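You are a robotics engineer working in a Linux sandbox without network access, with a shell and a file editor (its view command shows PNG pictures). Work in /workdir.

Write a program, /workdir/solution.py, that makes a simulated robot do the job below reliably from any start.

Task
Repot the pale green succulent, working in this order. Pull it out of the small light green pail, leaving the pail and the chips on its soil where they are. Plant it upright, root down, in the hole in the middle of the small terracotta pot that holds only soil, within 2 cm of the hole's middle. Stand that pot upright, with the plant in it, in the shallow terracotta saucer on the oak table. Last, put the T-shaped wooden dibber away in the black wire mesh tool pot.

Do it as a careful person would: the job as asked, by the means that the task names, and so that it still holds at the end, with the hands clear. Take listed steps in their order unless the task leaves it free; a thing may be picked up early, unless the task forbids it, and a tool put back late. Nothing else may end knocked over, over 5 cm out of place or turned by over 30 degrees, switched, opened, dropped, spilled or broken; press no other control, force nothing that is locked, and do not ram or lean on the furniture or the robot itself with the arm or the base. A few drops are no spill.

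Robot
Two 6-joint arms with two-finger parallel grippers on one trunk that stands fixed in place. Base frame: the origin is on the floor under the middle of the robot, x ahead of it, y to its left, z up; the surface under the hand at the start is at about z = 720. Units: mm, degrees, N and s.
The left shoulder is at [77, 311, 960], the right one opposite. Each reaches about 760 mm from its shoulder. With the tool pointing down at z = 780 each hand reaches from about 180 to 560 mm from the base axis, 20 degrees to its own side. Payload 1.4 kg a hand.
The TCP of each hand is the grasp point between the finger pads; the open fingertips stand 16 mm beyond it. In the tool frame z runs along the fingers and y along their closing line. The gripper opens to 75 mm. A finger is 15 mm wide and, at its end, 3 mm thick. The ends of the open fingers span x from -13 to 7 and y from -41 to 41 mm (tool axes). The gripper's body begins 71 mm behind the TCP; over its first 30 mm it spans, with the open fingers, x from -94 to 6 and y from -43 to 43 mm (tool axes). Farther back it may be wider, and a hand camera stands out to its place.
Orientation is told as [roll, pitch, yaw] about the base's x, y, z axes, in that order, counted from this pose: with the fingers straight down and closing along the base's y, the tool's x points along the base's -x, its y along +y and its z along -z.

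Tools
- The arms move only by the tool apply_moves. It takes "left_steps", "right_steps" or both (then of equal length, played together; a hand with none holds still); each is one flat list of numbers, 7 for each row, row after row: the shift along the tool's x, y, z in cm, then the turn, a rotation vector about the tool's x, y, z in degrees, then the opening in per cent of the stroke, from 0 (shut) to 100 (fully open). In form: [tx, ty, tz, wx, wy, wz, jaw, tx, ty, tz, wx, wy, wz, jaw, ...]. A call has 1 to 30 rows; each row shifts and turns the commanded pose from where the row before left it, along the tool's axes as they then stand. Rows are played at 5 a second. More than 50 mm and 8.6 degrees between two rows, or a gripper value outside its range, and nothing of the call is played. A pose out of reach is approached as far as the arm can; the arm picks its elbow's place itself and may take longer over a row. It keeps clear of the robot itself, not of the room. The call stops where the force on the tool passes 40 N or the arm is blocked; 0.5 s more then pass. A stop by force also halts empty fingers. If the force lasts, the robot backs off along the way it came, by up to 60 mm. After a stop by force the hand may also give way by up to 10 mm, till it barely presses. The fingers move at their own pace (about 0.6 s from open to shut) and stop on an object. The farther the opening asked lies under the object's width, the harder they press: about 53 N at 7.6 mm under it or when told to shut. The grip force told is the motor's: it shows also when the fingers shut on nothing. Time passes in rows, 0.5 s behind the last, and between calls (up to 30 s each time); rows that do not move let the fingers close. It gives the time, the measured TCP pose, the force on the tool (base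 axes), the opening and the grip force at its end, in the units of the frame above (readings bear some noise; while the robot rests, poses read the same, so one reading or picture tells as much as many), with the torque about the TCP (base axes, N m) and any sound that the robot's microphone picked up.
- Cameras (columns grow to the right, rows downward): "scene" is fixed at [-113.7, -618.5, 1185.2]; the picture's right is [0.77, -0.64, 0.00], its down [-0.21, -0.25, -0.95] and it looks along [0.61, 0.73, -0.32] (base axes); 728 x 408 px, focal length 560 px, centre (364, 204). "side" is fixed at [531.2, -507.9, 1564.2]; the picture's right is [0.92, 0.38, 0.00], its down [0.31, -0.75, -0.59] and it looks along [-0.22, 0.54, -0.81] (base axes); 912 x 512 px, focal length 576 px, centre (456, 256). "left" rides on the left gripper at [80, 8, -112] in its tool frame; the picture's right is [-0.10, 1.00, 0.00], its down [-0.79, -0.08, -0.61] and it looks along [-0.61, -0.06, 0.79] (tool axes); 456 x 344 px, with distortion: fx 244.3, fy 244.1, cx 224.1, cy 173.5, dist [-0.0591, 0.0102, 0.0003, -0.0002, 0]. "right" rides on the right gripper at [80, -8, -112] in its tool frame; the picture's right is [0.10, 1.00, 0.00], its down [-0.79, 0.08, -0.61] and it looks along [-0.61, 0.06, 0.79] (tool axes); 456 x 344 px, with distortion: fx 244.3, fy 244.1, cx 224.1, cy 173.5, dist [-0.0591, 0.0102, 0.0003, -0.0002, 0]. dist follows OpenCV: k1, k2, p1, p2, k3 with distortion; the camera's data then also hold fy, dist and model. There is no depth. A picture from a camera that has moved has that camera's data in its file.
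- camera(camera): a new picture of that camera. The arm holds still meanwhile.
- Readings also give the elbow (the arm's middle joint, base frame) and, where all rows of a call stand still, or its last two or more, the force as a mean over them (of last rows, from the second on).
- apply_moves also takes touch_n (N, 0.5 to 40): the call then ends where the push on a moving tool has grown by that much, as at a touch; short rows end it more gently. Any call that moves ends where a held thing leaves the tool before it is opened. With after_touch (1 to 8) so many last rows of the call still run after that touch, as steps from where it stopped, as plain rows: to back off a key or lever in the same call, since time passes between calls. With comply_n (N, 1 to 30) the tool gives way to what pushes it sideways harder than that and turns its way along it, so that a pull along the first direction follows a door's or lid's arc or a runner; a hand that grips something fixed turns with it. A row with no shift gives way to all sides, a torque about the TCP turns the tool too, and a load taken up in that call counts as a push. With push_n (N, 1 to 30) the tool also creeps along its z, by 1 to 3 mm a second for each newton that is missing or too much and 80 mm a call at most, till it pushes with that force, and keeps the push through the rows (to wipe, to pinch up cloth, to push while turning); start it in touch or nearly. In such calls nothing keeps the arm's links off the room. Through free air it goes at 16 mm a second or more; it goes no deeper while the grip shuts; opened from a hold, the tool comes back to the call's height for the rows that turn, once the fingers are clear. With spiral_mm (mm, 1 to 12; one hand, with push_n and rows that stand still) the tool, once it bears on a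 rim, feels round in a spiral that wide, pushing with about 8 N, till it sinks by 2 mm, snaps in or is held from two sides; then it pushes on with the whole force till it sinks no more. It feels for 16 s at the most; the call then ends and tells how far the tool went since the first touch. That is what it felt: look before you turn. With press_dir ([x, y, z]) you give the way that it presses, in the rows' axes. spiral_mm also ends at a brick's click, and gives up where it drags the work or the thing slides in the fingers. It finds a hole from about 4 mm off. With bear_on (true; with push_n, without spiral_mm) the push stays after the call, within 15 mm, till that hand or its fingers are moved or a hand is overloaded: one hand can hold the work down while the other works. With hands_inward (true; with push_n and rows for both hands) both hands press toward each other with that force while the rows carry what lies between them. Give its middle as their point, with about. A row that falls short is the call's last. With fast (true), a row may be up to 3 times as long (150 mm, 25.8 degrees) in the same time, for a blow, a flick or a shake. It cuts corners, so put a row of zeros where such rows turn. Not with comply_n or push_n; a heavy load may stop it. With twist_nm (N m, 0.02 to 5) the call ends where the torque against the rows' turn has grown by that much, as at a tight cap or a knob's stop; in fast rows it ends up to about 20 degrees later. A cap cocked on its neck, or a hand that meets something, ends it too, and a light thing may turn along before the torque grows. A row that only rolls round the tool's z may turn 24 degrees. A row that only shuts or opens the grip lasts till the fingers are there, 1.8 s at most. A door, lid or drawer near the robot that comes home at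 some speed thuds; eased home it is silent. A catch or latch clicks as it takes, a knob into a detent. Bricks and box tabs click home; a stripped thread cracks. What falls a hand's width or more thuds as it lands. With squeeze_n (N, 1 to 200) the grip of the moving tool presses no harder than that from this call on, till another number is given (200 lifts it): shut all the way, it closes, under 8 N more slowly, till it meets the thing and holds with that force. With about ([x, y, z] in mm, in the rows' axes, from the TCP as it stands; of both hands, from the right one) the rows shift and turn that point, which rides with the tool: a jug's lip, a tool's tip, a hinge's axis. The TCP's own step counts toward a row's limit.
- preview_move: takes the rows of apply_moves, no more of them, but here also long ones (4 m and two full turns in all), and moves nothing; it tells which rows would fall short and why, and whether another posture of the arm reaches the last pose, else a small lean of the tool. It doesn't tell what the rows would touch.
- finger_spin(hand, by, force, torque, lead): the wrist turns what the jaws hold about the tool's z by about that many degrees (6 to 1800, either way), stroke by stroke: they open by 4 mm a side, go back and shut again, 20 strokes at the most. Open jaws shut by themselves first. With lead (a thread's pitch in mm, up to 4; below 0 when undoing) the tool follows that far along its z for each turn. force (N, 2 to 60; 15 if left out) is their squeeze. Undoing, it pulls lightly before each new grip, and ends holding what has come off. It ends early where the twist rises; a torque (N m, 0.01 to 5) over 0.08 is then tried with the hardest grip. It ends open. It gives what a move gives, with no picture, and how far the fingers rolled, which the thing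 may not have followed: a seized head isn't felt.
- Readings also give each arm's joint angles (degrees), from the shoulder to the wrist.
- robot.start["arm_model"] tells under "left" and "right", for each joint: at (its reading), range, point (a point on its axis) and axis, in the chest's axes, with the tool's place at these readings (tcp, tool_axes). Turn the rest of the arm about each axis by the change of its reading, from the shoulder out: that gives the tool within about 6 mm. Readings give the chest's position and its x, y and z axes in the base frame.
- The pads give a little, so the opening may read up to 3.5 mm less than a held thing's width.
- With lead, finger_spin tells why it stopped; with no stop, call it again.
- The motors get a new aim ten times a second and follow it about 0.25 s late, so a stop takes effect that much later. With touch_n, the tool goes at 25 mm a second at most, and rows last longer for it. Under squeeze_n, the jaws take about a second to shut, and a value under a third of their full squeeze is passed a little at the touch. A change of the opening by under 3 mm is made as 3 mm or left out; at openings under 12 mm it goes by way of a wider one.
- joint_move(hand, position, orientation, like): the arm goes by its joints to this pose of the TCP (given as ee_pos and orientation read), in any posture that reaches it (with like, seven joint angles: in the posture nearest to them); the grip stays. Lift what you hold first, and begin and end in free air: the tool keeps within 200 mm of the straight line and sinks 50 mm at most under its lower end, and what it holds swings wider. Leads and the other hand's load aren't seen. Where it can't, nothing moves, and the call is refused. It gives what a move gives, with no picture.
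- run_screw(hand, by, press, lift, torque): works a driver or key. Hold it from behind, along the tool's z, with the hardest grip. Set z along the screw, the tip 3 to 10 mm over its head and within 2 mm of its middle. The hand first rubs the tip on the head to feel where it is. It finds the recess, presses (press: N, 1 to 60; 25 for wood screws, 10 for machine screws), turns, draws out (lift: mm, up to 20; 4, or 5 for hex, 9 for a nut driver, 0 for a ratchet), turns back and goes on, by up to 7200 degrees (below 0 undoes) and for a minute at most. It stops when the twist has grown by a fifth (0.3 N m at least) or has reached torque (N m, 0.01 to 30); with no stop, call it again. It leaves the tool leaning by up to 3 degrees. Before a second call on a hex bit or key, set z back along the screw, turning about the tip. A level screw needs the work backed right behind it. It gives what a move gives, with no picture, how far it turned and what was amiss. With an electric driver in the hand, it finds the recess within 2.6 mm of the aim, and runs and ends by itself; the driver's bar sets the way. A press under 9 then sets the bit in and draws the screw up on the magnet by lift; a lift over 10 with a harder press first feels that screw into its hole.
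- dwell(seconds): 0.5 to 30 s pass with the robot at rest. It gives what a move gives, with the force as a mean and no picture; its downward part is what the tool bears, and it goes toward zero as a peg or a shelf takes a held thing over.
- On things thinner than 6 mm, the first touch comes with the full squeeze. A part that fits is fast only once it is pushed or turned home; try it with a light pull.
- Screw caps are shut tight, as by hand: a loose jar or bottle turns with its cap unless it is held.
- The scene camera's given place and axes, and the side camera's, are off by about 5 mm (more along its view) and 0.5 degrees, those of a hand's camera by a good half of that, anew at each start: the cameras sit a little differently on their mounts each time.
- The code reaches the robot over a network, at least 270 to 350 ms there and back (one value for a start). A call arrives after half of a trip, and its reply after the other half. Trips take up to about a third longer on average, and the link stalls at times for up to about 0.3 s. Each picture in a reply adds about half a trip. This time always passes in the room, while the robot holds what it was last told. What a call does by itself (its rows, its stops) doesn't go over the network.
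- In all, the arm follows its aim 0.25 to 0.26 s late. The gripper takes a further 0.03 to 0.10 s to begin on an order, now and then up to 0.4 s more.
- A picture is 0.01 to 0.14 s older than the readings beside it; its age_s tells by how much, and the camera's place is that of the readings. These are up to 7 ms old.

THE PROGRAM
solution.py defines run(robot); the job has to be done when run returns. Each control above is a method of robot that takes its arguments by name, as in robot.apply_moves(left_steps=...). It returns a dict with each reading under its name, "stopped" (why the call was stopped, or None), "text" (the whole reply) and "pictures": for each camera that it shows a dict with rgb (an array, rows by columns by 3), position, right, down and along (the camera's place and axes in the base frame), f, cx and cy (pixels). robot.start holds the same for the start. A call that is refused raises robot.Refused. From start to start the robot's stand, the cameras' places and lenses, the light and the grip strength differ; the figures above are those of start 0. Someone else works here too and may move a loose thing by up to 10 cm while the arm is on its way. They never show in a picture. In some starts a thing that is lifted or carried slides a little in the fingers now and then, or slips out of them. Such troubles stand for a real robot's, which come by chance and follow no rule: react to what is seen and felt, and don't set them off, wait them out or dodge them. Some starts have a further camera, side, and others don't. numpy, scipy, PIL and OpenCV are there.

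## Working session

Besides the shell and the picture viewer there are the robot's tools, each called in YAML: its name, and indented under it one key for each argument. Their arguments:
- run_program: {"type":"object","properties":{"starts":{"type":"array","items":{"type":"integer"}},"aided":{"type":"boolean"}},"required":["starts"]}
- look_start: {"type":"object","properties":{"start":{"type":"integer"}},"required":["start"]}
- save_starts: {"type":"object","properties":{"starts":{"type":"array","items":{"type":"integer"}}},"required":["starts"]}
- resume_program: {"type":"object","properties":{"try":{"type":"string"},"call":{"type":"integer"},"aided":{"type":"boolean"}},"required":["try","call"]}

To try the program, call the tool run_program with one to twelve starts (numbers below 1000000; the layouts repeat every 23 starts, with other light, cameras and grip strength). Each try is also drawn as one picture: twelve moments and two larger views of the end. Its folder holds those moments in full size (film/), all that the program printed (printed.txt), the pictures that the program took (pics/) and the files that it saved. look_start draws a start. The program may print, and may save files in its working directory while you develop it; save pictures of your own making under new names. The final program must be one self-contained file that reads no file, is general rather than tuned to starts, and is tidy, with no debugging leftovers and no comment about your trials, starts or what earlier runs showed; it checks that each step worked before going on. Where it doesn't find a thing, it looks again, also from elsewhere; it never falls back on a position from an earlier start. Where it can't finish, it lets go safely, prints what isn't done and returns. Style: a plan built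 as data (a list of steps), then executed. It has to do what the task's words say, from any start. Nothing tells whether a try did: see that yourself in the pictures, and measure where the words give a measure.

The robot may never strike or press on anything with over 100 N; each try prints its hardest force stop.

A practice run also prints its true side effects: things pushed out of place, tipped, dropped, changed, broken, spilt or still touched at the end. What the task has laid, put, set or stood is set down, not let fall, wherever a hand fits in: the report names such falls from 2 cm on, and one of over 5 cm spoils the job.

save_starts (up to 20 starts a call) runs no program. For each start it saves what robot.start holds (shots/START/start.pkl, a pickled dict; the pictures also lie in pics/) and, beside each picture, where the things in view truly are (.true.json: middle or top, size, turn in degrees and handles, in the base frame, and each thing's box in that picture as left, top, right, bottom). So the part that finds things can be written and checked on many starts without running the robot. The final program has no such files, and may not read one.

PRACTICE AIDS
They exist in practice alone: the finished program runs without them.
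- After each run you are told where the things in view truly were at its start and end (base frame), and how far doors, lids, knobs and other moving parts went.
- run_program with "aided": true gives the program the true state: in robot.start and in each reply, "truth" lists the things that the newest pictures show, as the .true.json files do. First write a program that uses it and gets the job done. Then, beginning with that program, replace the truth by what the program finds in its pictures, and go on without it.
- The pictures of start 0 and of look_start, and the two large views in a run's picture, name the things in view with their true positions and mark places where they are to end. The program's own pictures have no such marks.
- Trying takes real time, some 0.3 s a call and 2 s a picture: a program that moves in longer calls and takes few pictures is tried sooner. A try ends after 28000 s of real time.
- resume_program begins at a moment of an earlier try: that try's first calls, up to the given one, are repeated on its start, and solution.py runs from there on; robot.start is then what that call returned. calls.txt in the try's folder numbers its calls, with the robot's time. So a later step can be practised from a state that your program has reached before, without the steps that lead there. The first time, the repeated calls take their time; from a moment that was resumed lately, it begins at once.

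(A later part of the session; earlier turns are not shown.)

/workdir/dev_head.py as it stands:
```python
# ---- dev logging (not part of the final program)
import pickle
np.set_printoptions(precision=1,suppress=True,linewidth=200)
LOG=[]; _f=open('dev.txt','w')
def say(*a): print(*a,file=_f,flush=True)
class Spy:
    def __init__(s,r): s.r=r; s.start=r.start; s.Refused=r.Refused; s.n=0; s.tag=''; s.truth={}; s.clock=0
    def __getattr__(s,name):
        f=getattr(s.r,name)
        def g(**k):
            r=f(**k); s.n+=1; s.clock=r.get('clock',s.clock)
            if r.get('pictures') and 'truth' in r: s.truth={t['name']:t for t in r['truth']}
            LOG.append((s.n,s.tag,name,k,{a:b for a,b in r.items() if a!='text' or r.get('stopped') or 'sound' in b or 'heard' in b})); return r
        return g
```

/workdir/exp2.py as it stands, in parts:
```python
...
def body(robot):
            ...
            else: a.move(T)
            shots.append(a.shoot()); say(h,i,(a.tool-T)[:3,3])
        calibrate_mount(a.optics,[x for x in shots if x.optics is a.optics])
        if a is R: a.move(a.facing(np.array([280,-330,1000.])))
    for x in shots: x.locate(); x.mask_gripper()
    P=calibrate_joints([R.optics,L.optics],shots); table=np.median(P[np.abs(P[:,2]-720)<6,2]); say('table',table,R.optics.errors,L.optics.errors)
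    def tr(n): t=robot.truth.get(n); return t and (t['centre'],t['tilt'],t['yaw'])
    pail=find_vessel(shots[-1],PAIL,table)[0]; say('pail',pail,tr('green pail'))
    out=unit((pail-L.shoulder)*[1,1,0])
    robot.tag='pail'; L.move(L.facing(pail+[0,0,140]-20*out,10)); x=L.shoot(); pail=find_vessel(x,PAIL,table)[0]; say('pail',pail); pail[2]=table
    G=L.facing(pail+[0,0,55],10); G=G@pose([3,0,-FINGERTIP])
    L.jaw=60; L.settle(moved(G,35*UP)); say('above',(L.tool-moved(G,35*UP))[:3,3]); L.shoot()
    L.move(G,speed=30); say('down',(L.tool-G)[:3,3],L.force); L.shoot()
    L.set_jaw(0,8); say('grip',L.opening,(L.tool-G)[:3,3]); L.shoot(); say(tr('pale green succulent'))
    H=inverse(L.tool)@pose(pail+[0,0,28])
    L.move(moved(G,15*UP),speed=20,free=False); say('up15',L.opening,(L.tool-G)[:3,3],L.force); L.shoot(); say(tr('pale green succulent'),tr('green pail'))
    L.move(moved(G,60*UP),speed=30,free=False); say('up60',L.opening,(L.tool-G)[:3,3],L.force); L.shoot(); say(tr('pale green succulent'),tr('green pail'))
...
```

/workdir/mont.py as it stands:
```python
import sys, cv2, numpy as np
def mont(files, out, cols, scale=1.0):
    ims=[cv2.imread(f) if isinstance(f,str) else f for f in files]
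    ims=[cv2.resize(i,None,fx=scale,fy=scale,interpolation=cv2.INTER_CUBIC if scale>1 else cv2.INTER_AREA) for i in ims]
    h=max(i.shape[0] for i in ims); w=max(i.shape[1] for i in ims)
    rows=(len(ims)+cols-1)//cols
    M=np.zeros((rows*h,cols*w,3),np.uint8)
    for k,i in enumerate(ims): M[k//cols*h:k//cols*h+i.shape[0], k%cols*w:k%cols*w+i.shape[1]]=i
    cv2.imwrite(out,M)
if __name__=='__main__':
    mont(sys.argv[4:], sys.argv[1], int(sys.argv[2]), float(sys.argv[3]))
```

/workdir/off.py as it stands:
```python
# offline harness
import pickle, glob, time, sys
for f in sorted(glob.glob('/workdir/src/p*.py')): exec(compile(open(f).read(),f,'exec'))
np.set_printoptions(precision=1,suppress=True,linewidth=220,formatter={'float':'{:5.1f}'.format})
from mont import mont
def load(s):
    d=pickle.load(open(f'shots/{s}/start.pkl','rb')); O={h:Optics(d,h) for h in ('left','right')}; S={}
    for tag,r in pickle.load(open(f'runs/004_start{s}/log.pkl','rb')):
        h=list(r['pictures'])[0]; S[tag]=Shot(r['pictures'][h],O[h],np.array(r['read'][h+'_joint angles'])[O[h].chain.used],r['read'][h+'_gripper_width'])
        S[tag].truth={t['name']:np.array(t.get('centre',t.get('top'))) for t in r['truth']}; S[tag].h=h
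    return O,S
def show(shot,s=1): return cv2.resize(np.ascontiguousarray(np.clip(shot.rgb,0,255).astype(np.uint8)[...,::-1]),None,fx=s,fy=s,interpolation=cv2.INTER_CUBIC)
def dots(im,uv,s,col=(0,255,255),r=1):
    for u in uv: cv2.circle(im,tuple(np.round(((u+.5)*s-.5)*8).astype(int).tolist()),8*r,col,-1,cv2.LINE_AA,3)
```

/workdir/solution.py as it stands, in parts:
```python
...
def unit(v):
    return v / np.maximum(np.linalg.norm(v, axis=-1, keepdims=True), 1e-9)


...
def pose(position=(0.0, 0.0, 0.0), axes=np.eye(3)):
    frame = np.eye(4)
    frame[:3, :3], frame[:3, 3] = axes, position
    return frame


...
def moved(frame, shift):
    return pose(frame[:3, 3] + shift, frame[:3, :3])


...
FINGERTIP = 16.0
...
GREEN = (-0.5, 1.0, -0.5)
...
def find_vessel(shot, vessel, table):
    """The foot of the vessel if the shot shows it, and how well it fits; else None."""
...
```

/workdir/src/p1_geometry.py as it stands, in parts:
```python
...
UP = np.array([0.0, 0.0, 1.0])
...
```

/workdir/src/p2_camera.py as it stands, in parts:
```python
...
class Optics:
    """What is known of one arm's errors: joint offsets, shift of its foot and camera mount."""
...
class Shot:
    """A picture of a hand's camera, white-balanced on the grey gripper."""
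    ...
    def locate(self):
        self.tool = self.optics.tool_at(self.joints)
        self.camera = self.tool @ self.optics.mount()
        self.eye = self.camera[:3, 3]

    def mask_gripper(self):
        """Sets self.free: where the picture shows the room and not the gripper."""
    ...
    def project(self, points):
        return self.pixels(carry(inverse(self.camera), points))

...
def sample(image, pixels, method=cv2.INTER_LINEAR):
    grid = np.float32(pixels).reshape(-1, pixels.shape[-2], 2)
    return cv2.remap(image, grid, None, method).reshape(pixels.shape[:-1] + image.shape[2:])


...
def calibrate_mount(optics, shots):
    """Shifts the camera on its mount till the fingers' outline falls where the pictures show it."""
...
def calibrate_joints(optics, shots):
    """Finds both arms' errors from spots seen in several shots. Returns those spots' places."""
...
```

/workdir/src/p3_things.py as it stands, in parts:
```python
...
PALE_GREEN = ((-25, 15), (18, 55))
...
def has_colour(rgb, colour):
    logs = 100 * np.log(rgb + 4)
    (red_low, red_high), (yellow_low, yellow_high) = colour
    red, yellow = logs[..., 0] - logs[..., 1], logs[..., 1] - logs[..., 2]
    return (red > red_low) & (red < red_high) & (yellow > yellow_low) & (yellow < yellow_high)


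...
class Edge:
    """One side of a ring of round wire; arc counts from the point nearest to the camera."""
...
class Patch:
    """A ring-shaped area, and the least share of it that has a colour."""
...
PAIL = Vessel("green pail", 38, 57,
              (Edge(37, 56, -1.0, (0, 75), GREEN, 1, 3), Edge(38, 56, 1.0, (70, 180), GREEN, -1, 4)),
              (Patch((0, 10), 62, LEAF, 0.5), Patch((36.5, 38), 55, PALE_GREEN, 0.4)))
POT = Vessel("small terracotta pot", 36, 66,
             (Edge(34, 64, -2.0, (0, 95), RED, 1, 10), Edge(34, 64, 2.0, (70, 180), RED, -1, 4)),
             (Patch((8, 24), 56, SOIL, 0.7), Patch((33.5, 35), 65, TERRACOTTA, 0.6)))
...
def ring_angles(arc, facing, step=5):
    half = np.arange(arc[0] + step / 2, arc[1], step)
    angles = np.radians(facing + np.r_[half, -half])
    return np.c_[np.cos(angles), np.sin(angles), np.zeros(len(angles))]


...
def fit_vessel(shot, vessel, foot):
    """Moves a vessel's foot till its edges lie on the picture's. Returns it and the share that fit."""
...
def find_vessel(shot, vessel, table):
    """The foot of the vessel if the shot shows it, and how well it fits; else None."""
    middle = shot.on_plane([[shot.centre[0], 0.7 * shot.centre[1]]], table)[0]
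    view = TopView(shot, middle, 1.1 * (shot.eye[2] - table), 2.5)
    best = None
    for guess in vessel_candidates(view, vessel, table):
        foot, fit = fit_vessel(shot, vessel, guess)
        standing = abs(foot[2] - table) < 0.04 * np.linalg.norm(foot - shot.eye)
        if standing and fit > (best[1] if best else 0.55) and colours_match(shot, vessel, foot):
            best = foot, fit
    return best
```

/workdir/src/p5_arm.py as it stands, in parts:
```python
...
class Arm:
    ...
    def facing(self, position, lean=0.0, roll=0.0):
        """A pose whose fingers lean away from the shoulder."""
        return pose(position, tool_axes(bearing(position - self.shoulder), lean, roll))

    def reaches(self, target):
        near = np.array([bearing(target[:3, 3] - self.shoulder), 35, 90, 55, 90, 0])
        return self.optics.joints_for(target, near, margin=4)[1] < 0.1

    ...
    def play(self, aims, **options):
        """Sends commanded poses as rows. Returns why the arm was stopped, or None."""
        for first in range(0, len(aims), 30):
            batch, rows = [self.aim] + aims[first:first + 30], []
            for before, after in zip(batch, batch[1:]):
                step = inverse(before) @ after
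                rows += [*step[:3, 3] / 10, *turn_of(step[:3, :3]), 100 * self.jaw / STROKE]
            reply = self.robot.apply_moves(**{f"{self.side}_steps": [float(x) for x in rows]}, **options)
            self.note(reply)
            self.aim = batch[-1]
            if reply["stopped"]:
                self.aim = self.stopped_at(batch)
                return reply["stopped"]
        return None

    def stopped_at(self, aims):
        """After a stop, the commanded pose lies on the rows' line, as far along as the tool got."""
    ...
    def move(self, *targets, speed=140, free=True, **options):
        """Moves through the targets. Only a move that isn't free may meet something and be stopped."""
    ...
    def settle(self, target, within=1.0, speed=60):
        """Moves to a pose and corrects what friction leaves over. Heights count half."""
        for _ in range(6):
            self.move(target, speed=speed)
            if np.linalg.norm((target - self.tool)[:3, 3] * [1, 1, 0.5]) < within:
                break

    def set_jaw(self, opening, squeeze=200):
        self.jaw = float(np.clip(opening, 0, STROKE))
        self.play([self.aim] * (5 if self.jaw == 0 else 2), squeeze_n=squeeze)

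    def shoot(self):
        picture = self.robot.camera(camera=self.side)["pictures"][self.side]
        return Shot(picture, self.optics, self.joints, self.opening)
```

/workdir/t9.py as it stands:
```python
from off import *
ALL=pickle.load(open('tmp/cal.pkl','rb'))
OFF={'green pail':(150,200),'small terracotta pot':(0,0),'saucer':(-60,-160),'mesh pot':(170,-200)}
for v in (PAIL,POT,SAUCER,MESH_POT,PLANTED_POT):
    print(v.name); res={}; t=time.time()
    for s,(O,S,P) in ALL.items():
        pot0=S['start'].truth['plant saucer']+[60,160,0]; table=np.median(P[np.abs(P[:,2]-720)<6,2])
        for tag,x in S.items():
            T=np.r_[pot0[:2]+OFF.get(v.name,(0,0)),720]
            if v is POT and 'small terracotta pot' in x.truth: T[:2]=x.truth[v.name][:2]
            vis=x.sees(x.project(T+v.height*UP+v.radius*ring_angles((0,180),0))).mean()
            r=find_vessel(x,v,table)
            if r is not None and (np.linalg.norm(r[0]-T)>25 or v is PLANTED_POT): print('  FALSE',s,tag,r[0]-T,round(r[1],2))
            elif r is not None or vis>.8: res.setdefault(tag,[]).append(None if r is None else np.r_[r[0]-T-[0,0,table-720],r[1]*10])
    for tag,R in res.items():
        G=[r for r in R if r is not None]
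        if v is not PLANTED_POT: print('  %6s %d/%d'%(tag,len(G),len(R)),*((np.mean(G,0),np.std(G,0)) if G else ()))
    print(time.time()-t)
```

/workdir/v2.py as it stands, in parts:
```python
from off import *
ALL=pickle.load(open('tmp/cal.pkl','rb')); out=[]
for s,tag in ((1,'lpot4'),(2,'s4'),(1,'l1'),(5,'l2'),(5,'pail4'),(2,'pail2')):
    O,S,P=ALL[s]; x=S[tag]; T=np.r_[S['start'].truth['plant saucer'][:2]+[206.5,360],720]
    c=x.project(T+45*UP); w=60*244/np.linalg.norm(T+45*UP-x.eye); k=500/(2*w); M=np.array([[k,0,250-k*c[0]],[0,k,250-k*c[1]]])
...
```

View /workdir/tmp/m1.png

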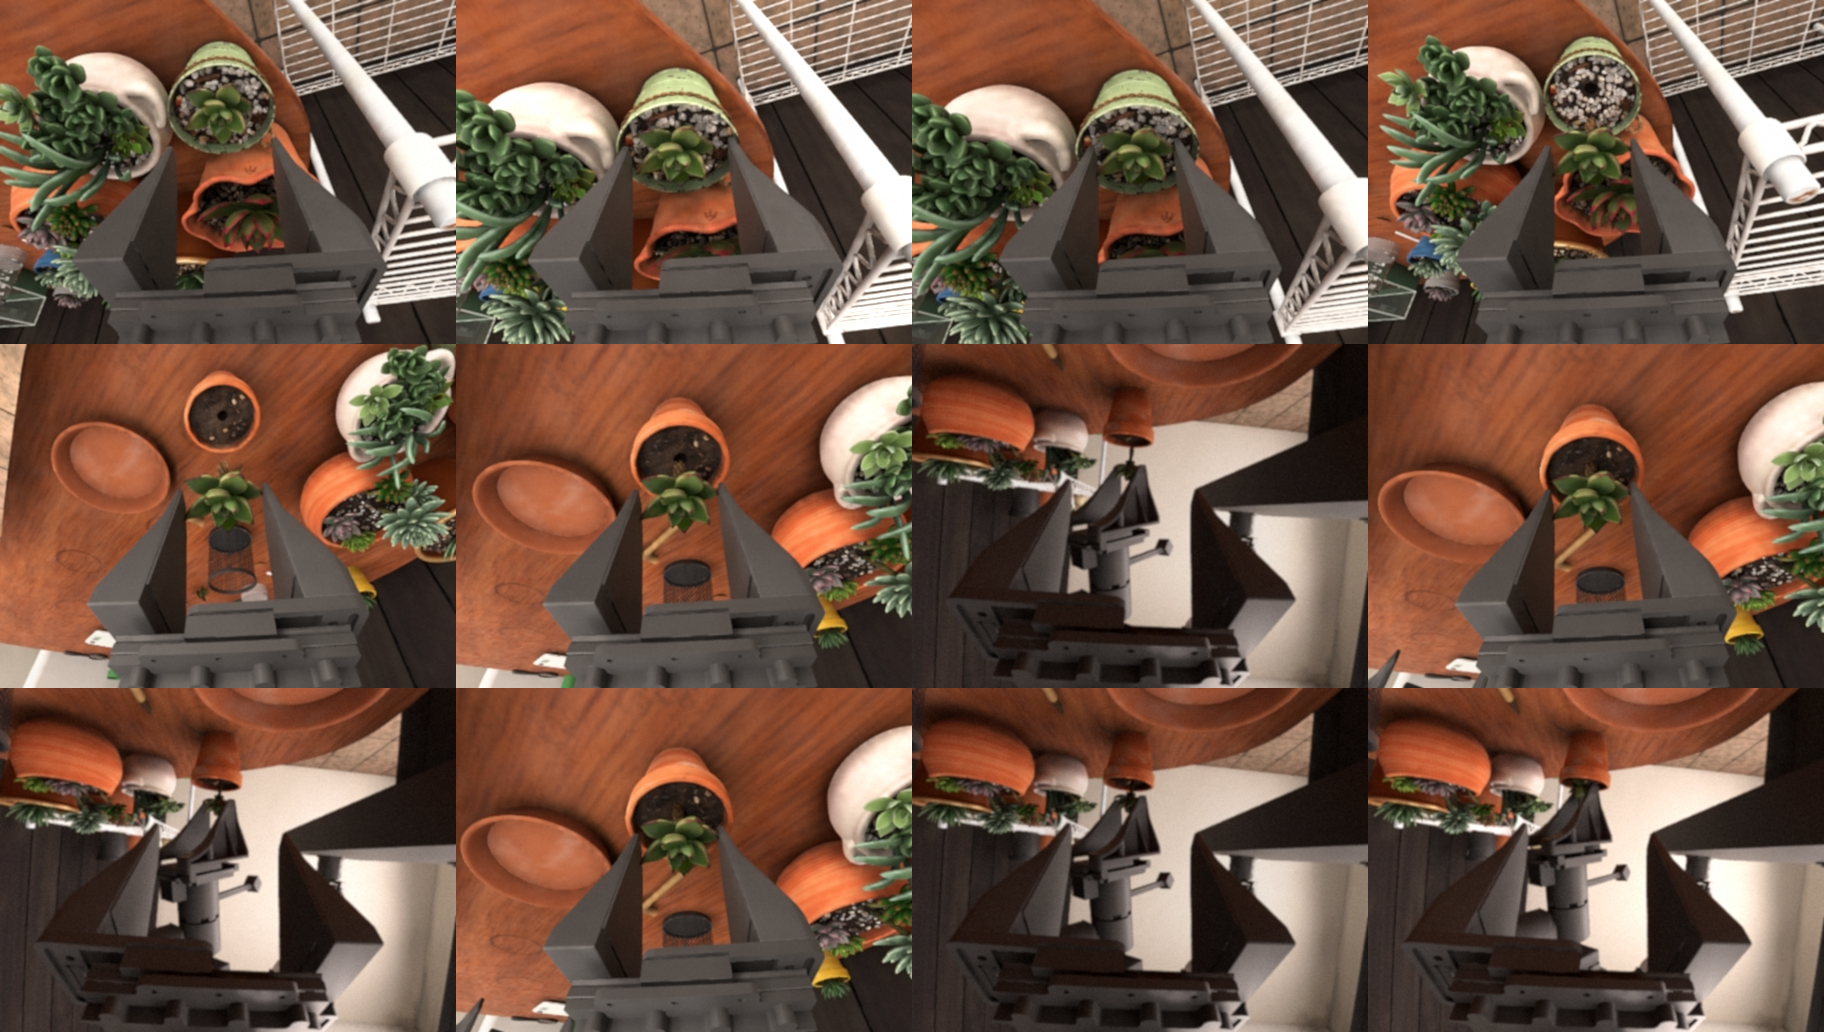

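```bash
cd /workdir
cat > v3.py <<'EOF'
import cv2,numpy as np,sys
from mont import mont
d='runs/006_start2/pics/'; out=[]
for f,c,w in (('047_left',(218,155),60),('057_left',(222,150),50),('059_left',(222,140),50),('064_left',(222,145),50),('067_left',(222,145),50),('062_right',(220,115),30)):
    im=cv2.imread(d+f+'.png'); k=560/(2*w)
    im=cv2.warpAffine(im,np.array([[k,0,280-k*c[0]],[0,k,280-k*c[1]]]),(560,560),flags=cv2.INTER_CUBIC)
    out.append((255*(im/255.)**.7).astype(np.uint8))
mont(out,'tmp/m1.png',3)
EOF
rm -f tmp/m1.png; python3 v3.py
```

```text
(no output)
```

View /workdir/tmp/m1.png

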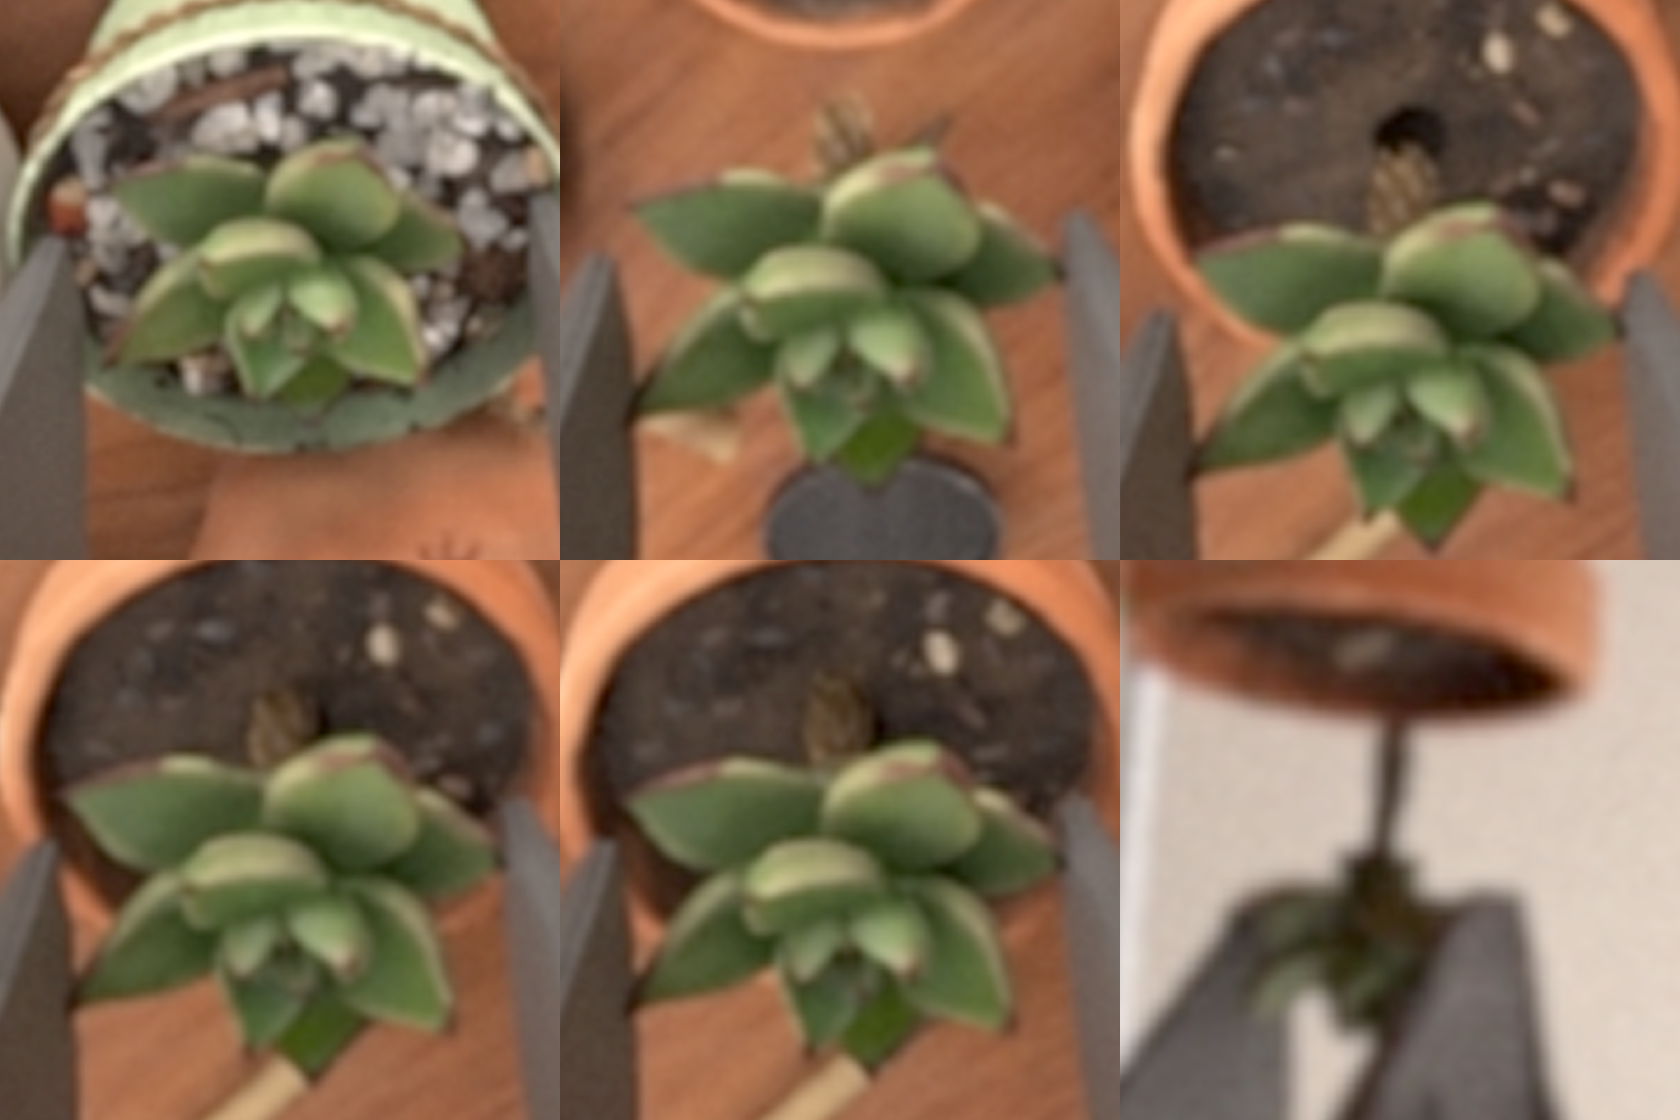

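```bash
cd /workdir && cat >> off.py <<'EOF'
def replay(run,cal=12):
    LOG,st=pickle.load(open(f'runs/{run}/log.pkl','rb')); O={h:Optics(st,h) for h in ('right','left')}; S={}; last=st
    for n,tag,name,k,r in LOG:
        if 'clock' in r and 'left_ee_pos' in r: last=r
        if name=='camera':
            h=k['camera']; x=Shot(r['pictures'][h],O[h],np.array(last[h+'_joint angles'])[O[h].chain.used],last[h+'_gripper_width']); x.h=h; x.tag=tag; x.n=n
            x.T={t['name']:t for t in r.get('truth',[])}; x.truth={t['name']:np.array(t.get('centre',t.get('top'))) for t in r.get('truth',[])}; S[n]=x
    use=list(S.values())[:cal]
    for h in O: calibrate_mount(O[h],[x for x in use if x.h==h])
    for x in S.values(): x.locate(); x.mask_gripper()
    P=calibrate_joints(list(O.values()),use)
    for x in S.values(): x.locate()
    return O,S,np.median(P[np.abs(P[:,2]-720)<6,2])
def crop(x,T,mm,size=500,gamma=.75):
    c=x.project(np.array(T,float)); w=mm*244/np.linalg.norm(T-x.eye); k=size/(2*w); M=np.array([[k,0,size/2-k*c[0]],[0,k,size/2-k*c[1]]])
    im=cv2.warpAffine(show(x),M,(size,size),flags=cv2.INTER_CUBIC)
    return (255*(im/255.)**gamma).astype(np.uint8),(lambda P:x.project(np.array(P,float).reshape(-1,3))*k+M[:,2])
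EOF
cat > v4.py <<'EOF'
from off import *
O,S,table=replay('006_start2'); pickle.dump((O,S,table),open('tmp/r6.pkl','wb'))
print([(n,x.h[0],x.tag) for n,x in S.items()][11:])
K=list(S); out=[]
x=S[K[17]]; f=fit_vessel(x,dataclasses.replace(PAIL) if 0 else PAIL,[498,201,719])[0]; print('pail',f)
im,pr=crop(x,f+50*UP,45); dots(im,pr(f+56*UP+37.5*ring_angles((0,180),0,10)),1,(255,0,255),2); dots(im,pr(f+48*UP+5*ring_angles((0,180),0,20)),1,(0,255,255),2); out.append(im)
for i in (19,21,23):
    x=S[K[i]]; f,q=fit_vessel(x,POT,[346,-2,721]); print('pot',f,q)
    im,pr=crop(x,f+56*UP,25); dots(im,pr(f+56*UP+5*ring_angles((0,180),0,20)),1,(0,255,255),2); out.append(im)
for i in (20,22):
    x=S[K[i]]; f2,q=fit_vessel(x,POT,[346,-2,721]); print('pot right',f2,q)
    im,pr=crop(x,f+70*UP,45); dots(im,pr(f+56*UP+5*ring_angles((0,180),0,20)),1,(0,255,255),2); dots(im,pr(f+64*UP+34*ring_angles((0,180),0,10)),1,(255,0,255),2); out.append(im)
mont(out,'tmp/m1.png',3)
EOF
rm -f tmp/m1.png; python3 v4.py
```

```text
[(27, 'l', ''), (29, 'l', 'pail'), (36, 'l', 'pail'), (38, 'l', 'pail'), (40, 'l', 'pail'), (42, 'l', 'pail'), (44, 'l', 'pail'), (46, 'l', 'carry'), (48, 'l', 'low'), (50, 'r', 'low'), (52, 'l', 'low'), (53, 'r', 'low'), (55, 'l', 'insert'), (56, 'r', 'insert'), (58, 'l', 'insert'), (59, 'r', 'insert'), (61, 'l', 'insert'), (62, 'r', 'insert'), (64, 'l', 'insert'), (66, 'l', 'insert'), (67, 'r', 'insert')]
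pail [498.3 200.7 719.5]
pot [346.4  -0.5 723.2] 0.7972972972972973
pot [346.6  -0.3 722.9] 0.7647058823529411
pot [346.0  -0.2 723.5] 0.696969696969697
pot right [347.2 -12.9 727.7] 0.35365853658536583
pot right [347.2 -14.6 728.1] 0.3780487804878049
```

View /workdir/tmp/m1.png

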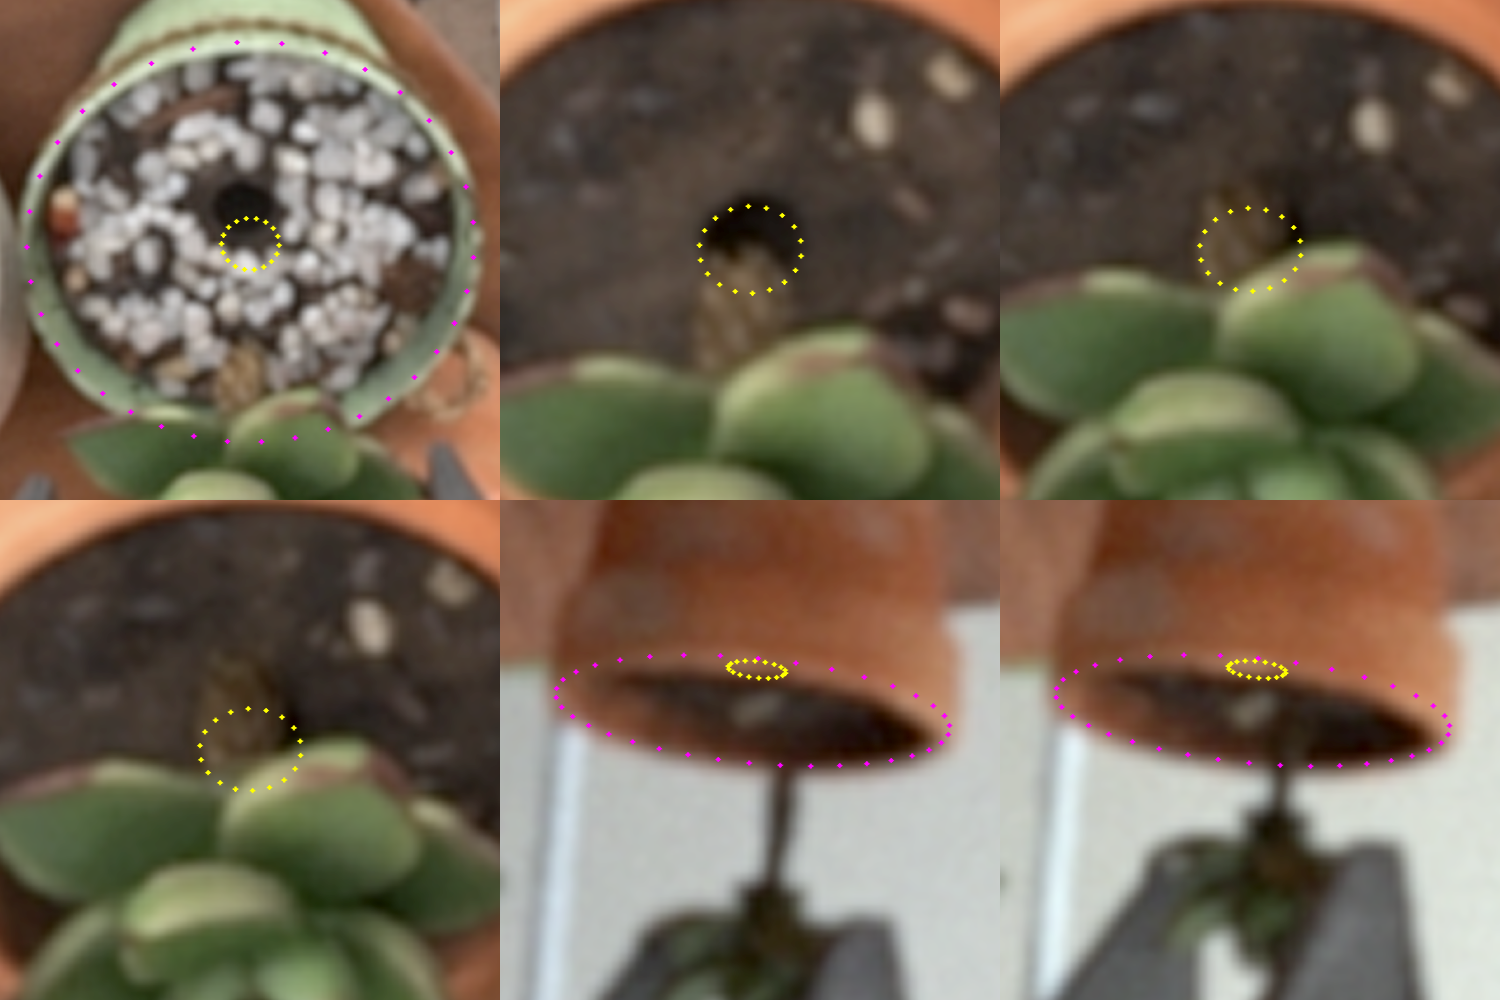

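```bash
cd /workdir && cat > v5.py <<'EOF'
from off import *
ALL=pickle.load(open('tmp/cal.pkl','rb')); out=[]
for s in (1,5):
    O,S,P=ALL[s]; c=np.r_[S['start'].truth['plant saucer'][:2]+[206.5,360],0]
    g=np.arange(-40,40,.5); Z=np.arange(756,802,1.); X,Y=np.meshgrid(g,g,indexing='ij')
    V=[S[k] for k in ('l1','l2','pail1','pail2','pail3','pail4','lpot4')]
    cost=[];occ=[]
    for z in Z:
        pts=np.dstack([X+c[0],Y+c[1],np.full(X.shape,z)]); C=np.array([sample(x.rgb,x.project(pts)) for x in V]); L=np.log(C+8)
        L-=np.median(L,axis=(1,2,3),keepdims=True)*0
        occ.append(has_colour(C,((-45,10),(28,110))).mean(0)); cost.append(cv2.GaussianBlur(np.abs(L-np.median(L,0))[2:6].mean((0,3)),(0,0),3))
    cost=np.array(cost); occ=np.array(occ); ok=occ>.8
    best=np.where(ok,cost,9).argmin(0); m=ok.any(0)
    H=cv2.applyColorMap(np.uint8(np.clip((Z[best]-762)/36,0,1)*255),cv2.COLORMAP_JET)*m[...,None]
    pts=np.dstack([X+c[0],Y+c[1],Z[best]]); T=np.clip(sample(S['pail4'].rgb,S['pail4'].project(pts))*1.5,0,255).astype(np.uint8)[...,::-1]*m[...,None]
    for im in (H,T):
        im=cv2.resize(np.ascontiguousarray(im[::-1,::-1]),None,fx=4,fy=4,interpolation=cv2.INTER_NEAREST)
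        for r in (10,20,30): cv2.circle(im,(320,320),r*8,(200,200,200),1)
        if len(out)%2==0:
          for i in range(10,160,10):
            for j in range(10,160,10):
                if m[i,j]: cv2.putText(im,'%d'%(Z[best][i,j]-720),((159-j)*4-8,(159-i)*4+4),0,.4,(0,0,0),1)
        out.append(im)
mont(out,'tmp/m1.png',2)
EOF
rm -f tmp/m1.png; python3 v5.py
```

```text
(no output)
```

View /workdir/tmp/m1.png

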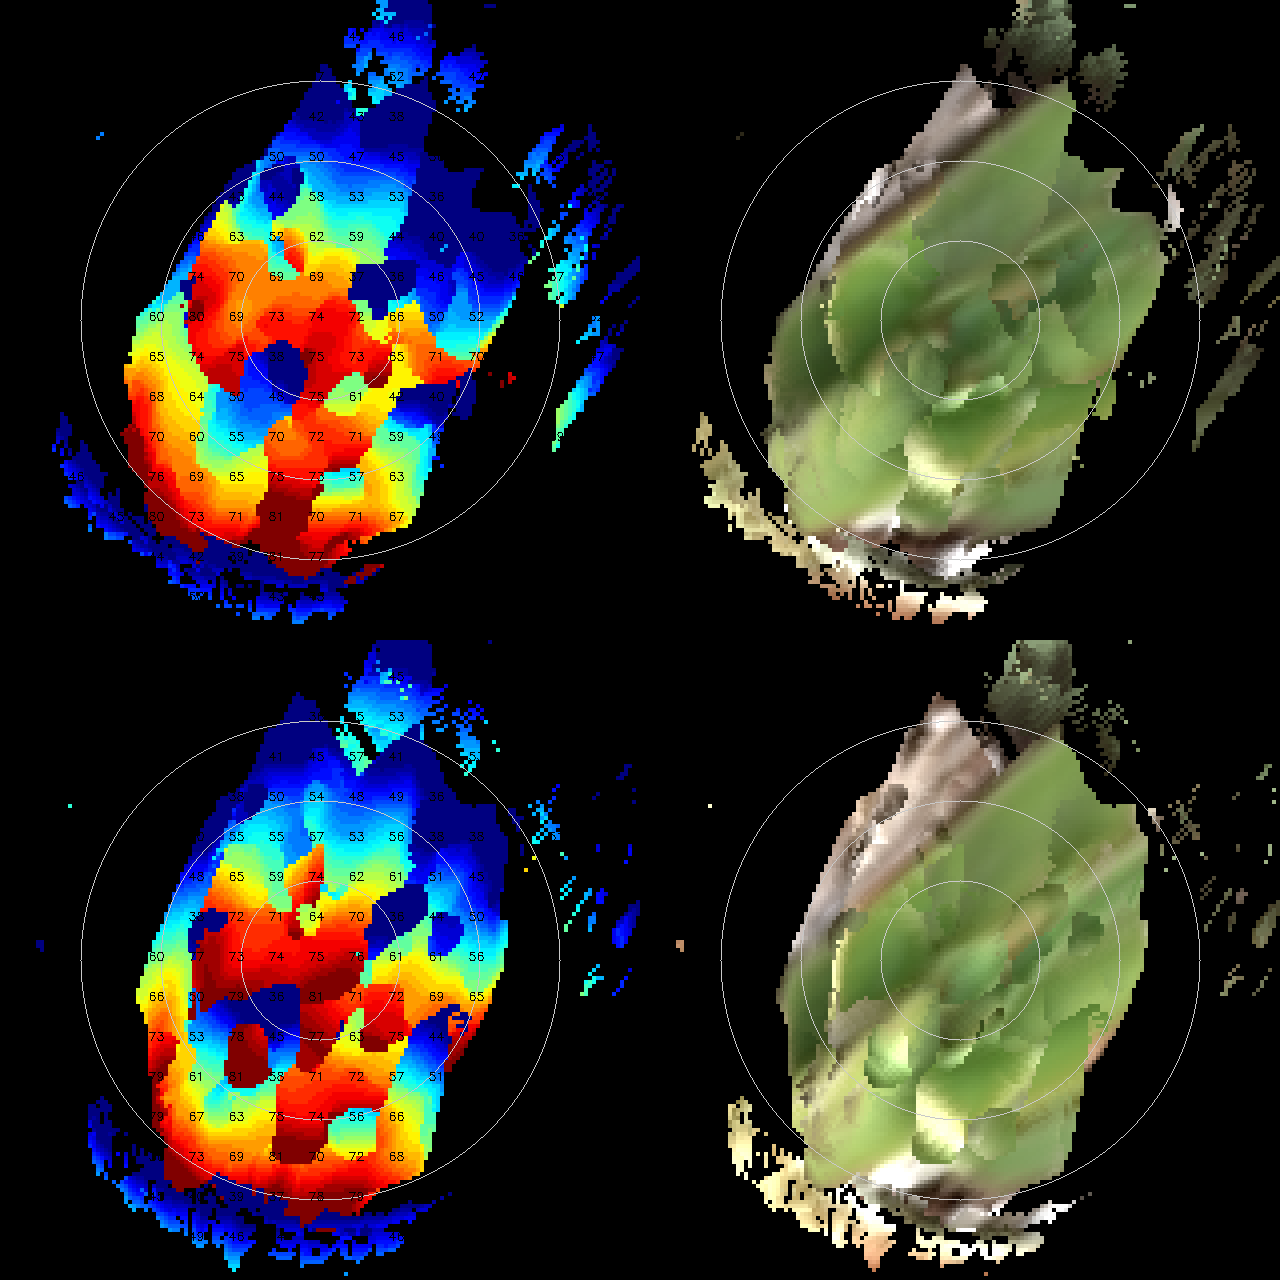

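```bash
cd /workdir && python3 - <<'EOF'
s=open('exp2.py').read(); i=s.index("    out=unit((pail-L.shoulder)")
open('exp_head.py','w').write(s[:i])
p='src/p5_arm.py'; s=open(p).read()
s=s.replace("""                self.aim = self.stopped_at(batch)
""","""                self.aim = self.told if "measured one" in reply["stopped"] else self.stopped_at(batch)
""")
open(p,'w').write(s)
EOF
cat > exp3.py <<'EOF'
    out=unit((pail-L.shoulder)*[1,1,0])
    robot.tag='view'; L.move(L.facing(pail+[0,0,140]-20*out,10)); x=L.shoot(); pail=find_vessel(x,PAIL,table)[0]; pail[2]=table
    c=pail+[-3.5,0,0]
    for roll,lean,ahead,h in ((-90,5,20,140),(-60,5,20,140),(0,0,45,150),(45,5,20,140),(0,20,-10,110)):
        T=L.facing(c+h*UP,lean,roll)@pose([-ahead,0,0])
        if not L.reaches(T): say('no',roll); continue
        L.move(T); L.shoot()
    robot.tag='probe'
    for roll in (0,-15,-30,-45,15,30,45):
        G=L.facing(c+[0,0,58],5,roll)@pose([1,0,-FINGERTIP])
        L.jaw=60; L.move(moved(G,30*UP),speed=80); L.settle(G,speed=30); L.set_jaw(0,6); w=L.opening; L.shoot(); say(roll,w,(L.tool-G)[:3,3],tr('pale green succulent'),tr('green pail'))
        L.set_jaw(60); L.move(moved(G,30*UP),speed=60)
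EOF
cat src/p*.py dev_head.py exp_head.py exp3.py > solution.py
```

```text
(no output)
```

run_program:
  starts: [5]
  aided: true

```text
start 5: the program crashed; ended at 48 s after 29 calls; force stops 0; side effects: none; picture: runs/007_start5/film.png
truly, at the start (base frame, mm): green pail middle [500.0, 200.0, 752.0], turned -90.0 degrees; pale green succulent middle [497.0, 200.0, 773.0], turned -90.0 degrees; planting hole in the small terracotta pot top [350.0, 0.0, 749.0], turned -90.0 degrees; small terracotta pot middle [350.0, 0.0, 753.0], turned -90.0 degrees; plant saucer middle [290.0, -160.0, 734.0], turned -90.0 degrees; wooden dibber middle [430.0, -127.0, 726.0], turned -90.0 degrees; wire mesh tool pot middle [520.0, -200.0, 769.0], turned -90.0 degrees; white planted pot middle [477.0, 108.0, 784.0], turned -90.0 degrees; round terracotta planter middle [573.0, 17.0, 795.0], turned -90.0 degrees; lime succulent middle [639.0, 618.0, 893.0], turned -90.0 degrees; coir tuft middle [515.0, 224.0, 771.0], turned 173.0 degrees; black glazed pot middle [640.0, 620.0, 866.0], turned -90.0 degrees; dry leaf middle [589.0, -110.0, 722.0], turned -54.0 degrees; leaf brush middle [445.0, -360.0, 725.0], turned -87.0 degrees
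truly, at the end (base frame, mm): green pail middle [500.0, 200.0, 752.0], turned -90.0 degrees; pale green succulent middle [497.0, 200.0, 773.0], turned -90.0 degrees; planting hole in the small terracotta pot top [350.0, 0.0, 749.0], turned -90.0 degrees; small terracotta pot middle [350.0, 0.0, 753.0], turned -90.0 degrees; plant saucer middle [290.0, -160.0, 734.0], turned -90.0 degrees; wooden dibber middle [430.0, -127.0, 726.0], turned -90.0 degrees; wire mesh tool pot middle [520.0, -200.0, 769.0], turned -90.0 degrees; bark chip middle [473.0, 199.0, 771.0], turned -101.0 degrees; bark chip middle [480.0, 223.0, 771.0], turned -106.0 degrees; bark chip middle [495.0, 227.0, 771.0], turned -60.0 degrees; withered leaf middle [483.0, 174.0, 771.0], turned 155.0 degrees; bark chip middle [503.0, 229.0, 771.0], turned -143.0 degrees; pebble middle [551.0, 231.0, 801.0], turned -119.0 degrees; coir tuft middle [515.0, 224.0, 771.0], turned 173.0 degrees; bark chip middle [514.0, 179.0, 771.0], turned -57.0 degrees; bark chip middle [513.0, 172.0, 771.0], turned -125.0 degrees
Traceback (most recent call last):
  File "solution.py", line 662, in run
    try: body(robot)
         ~~~~^^^^^^^
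  File "solution.py", line 679, in body
    robot.tag='view'; L.move(L.facing(pail+[0,0,140]-20*out,10)); x=L.shoot(); pail=find_vessel(x,PAIL,table)[0]; pail[2]=table
                                                                                    ~~~~~~~~~~~~~~~~~~~~~~~~~^^^
TypeError: 'NoneType' object is not subscriptable
```

```bash
cd /workdir && python3 - <<'EOF'
p='src/p3_things.py'; s=open(p).read()
s=s.replace("Edge(37, 56, -1.0, (0, 75), GREEN, 1, 3), Edge(38, 56, 1.0, (70, 180), GREEN, -1, 4)","Edge(35.8, 57, -1.0, (0, 75), GREEN, 1, 3), Edge(36.9, 57, 1.0, (70, 180), GREEN, -1, 4)")
s=s.replace("Patch((36.5, 38), 55, PALE_GREEN, 0.4)","Patch((35.5, 37), 56, PALE_GREEN, 0.4)")
s=s.replace("""abs(foot[2] - table) < 0.04 * np.linalg.norm(foot - shot.eye)""","""abs(foot[2] - table) < 4 + 0.03 * np.linalg.norm(foot - shot.eye)""")
s=s.replace("""            best = foot, fit
    return best""","""            sight = foot + vessel.height * UP - shot.eye
            best = foot + sight * (table - foot[2]) / sight[2], fit
    return best""")
open(p,'w').write(s)
EOF
sed -i 's/for v in (PAIL,POT,SAUCER,MESH_POT,PLANTED_POT):/for v in [globals()[a] for a in sys.argv[1:]]:/' t9.py; python3 t9.py PAIL MESH_POT; cat src/p*.py dev_head.py exp_head.py exp3.py > solution.py
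```

```text
green pail
  FALSE 1 mesh2 [353.3 -340.0   0.0] 0.69
  FALSE 3 mesh2 [358.6 -337.6   0.6] 0.65
  FALSE 5 mesh2 [349.9 -337.4   1.6] 0.66
  FALSE 8 s2 [338.5 -338.6   1.0] 0.65
  FALSE 8 mesh2 [349.5 -339.1   1.0] 0.69
  FALSE 8 l3 [344.4 -344.5   1.0] 0.72
      s1 7/8 [ -5.3  -4.8   0.0   6.5] [  1.2   1.8   0.0   0.3]
      s3 5/8 [ -5.3  -4.3   0.0   6.8] [  1.3   1.0   0.0   0.5]
      s4 6/7 [ -6.0  -1.1   0.0   7.2] [  1.2   1.6   0.0   0.6]
      s5 2/8 [ -3.8  -2.2   0.0   6.2] [  0.6   0.3   0.0   0.5]
      l1 8/8 [ -5.3   1.5   0.0   8.3] [  0.7   1.0   0.0   0.3]
      l2 8/8 [ -5.2  -0.2   0.0   9.2] [  0.9   1.0   0.0   0.2]
      l3 4/4 [ -5.3  -1.1   0.0   8.7] [  1.2   0.7   0.0   0.7]
   pail1 8/8 [ -4.3   0.6   0.0   8.7] [  0.7   0.9   0.0   0.4]
   pail2 8/8 [ -4.2   1.0   0.0   8.5] [  0.5   0.8   0.0   0.5]
   pail3 8/8 [ -4.3   1.1   0.0   8.3] [  0.6   0.7   0.0   0.5]
   pail4 8/8 [ -4.2  -0.0   0.0   7.7] [  0.5   0.9   0.0   0.6]
   lpot1 2/2 [ -6.4  -0.3   0.0   8.6] [  1.3   0.8   0.0   0.9]
   lpot4 7/7 [ -6.1  -1.6   0.0   8.3] [  0.8   1.1   0.0   0.5]
   start 4/4 [ -7.4  -4.6   0.0   7.0] [  0.9   0.9   0.0   0.4]
    dib1 0/2
18.13886070251465
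mesh pot
      s1 8/8 [ -5.6  -1.5   0.0   8.9] [  1.2   0.6   0.0   0.7]
      s2 5/5 [ -5.5   0.9   0.0   7.8] [  0.8   1.1   0.0   0.8]
      s3 8/8 [ -4.8  -1.6   0.0   9.1] [  1.1   0.5   0.0   0.6]
      s4 8/8 [ -3.8   0.9   0.0   7.3] [  0.8   1.1   0.0   0.6]
      s5 3/3 [ -4.7   0.2   0.0   8.2] [  0.3   1.0   0.0   0.5]
    dib1 6/6 [ -3.0  -1.6   0.0   8.9] [  1.0   0.7   0.0   0.5]
   mesh1 8/8 [ -2.1  -0.8   0.0   8.2] [  0.6   0.6   0.0   0.6]
   mesh2 0/7
      l2 8/8 [ -6.7   2.6   0.0   7.0] [  1.6   2.8   0.0   0.4]
      s6 6/6 [ -5.0  -1.1   0.0   9.0] [  0.7   0.7   0.0   0.3]
    dib2 2/2 [  0.6  -1.3   0.0   7.5] [  0.7   0.4   0.0   0.1]
   start 3/3 [ -7.8  -1.0   0.0   6.7] [  1.2   0.3   0.0   0.7]
   lpot1 3/3 [ -7.7   2.1   0.0   7.6] [  1.0   1.0   0.0   0.4]
55.5597927570343
```

run_program:
  starts: [5]
  aided: true

```text
start 5: the program crashed; ended at 133 s after 81 calls; force stops 0; side effects: pale echeveria is still touched; frilled pot is still touched; picture: runs/008_start5/film.png
truly, at the start (base frame, mm): green pail middle [500.0, 200.0, 752.0], turned -90.0 degrees; pale green succulent middle [497.0, 200.0, 773.0], turned -90.0 degrees; planting hole in the small terracotta pot top [350.0, 0.0, 749.0], turned -90.0 degrees; small terracotta pot middle [350.0, 0.0, 753.0], turned -90.0 degrees; plant saucer middle [290.0, -160.0, 734.0], turned -90.0 degrees; wooden dibber middle [430.0, -127.0, 726.0], turned -90.0 degrees; wire mesh tool pot middle [520.0, -200.0, 769.0], turned -90.0 degrees; white planted pot middle [477.0, 108.0, 784.0], turned -90.0 degrees; round terracotta planter middle [573.0, 17.0, 795.0], turned -90.0 degrees; lime succulent middle [639.0, 618.0, 893.0], turned -90.0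 degrees; coir tuft middle [515.0, 224.0, 771.0], turned 173.0 degrees; black glazed pot middle [640.0, 620.0, 866.0], turned -90.0 degrees; dry leaf middle [589.0, -110.0, 722.0], turned -54.0 degrees; leaf brush middle [445.0, -360.0, 725.0], turned -87.0 degrees
truly, at the end (base frame, mm): green pail middle [503.0, 206.0, 752.0], turned -89.0 degrees; pale green succulent middle [498.0, 204.0, 775.0], turned -95.0 degrees; planting hole in the small terracotta pot top [350.0, 0.0, 749.0], turned -90.0 degrees; small terracotta pot middle [350.0, 0.0, 753.0], turned -90.0 degrees; plant saucer middle [290.0, -160.0, 734.0], turned -90.0 degrees; wooden dibber middle [430.0, -127.0, 726.0], turned -90.0 degrees; wire mesh tool pot middle [520.0, -200.0, 769.0], turned -90.0 degrees; bark chip middle [497.0, 232.0, 771.0], turned -73.0 degrees; bark chip middle [476.0, 203.0, 771.0], turned -90.0 degrees; bark chip middle [482.0, 226.0, 771.0], turned -97.0 degrees; bark chip middle [504.0, 235.0, 771.0], turned -115.0 degrees; coir tuft middle [518.0, 229.0, 771.0], turned 176.0 degrees; bark chip middle [518.0, 183.0, 771.0], turned -60.0 degrees; pale wood chip middle [525.0, 227.0, 772.0], turned 139.0 degrees; withered leaf middle [488.0, 178.0, 771.0], turned 157.0 degrees; bark chip middle [529.0, 192.0, 771.0], turned -121.0 degrees
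Traceback (most recent call last):
  File "solution.py", line 663, in run
    try: body(robot)
         ~~~~^^^^^^^
  File "solution.py", line 690, in body
    L.set_jaw(60); L.move(moved(G,30*UP),speed=60)
                   ~~~~~~^^^^^^^^^^^^^^^^^^^^^^^^^
  File "solution.py", line 624, in move
    stopped = self.play(aims + aims[-1:], **options)
  File "solution.py", line 593, in play
    reply = self.robot.apply_moves(**{f"{self.side}_steps": [float(x) for x in rows]}, **options)
  File "solution.py", line 655, in g
    r=f(**k); s.n+=1; s.clock=r.get('clock',s.clock)
Refused: row 1 steps farther than a row can; nothing moved
```

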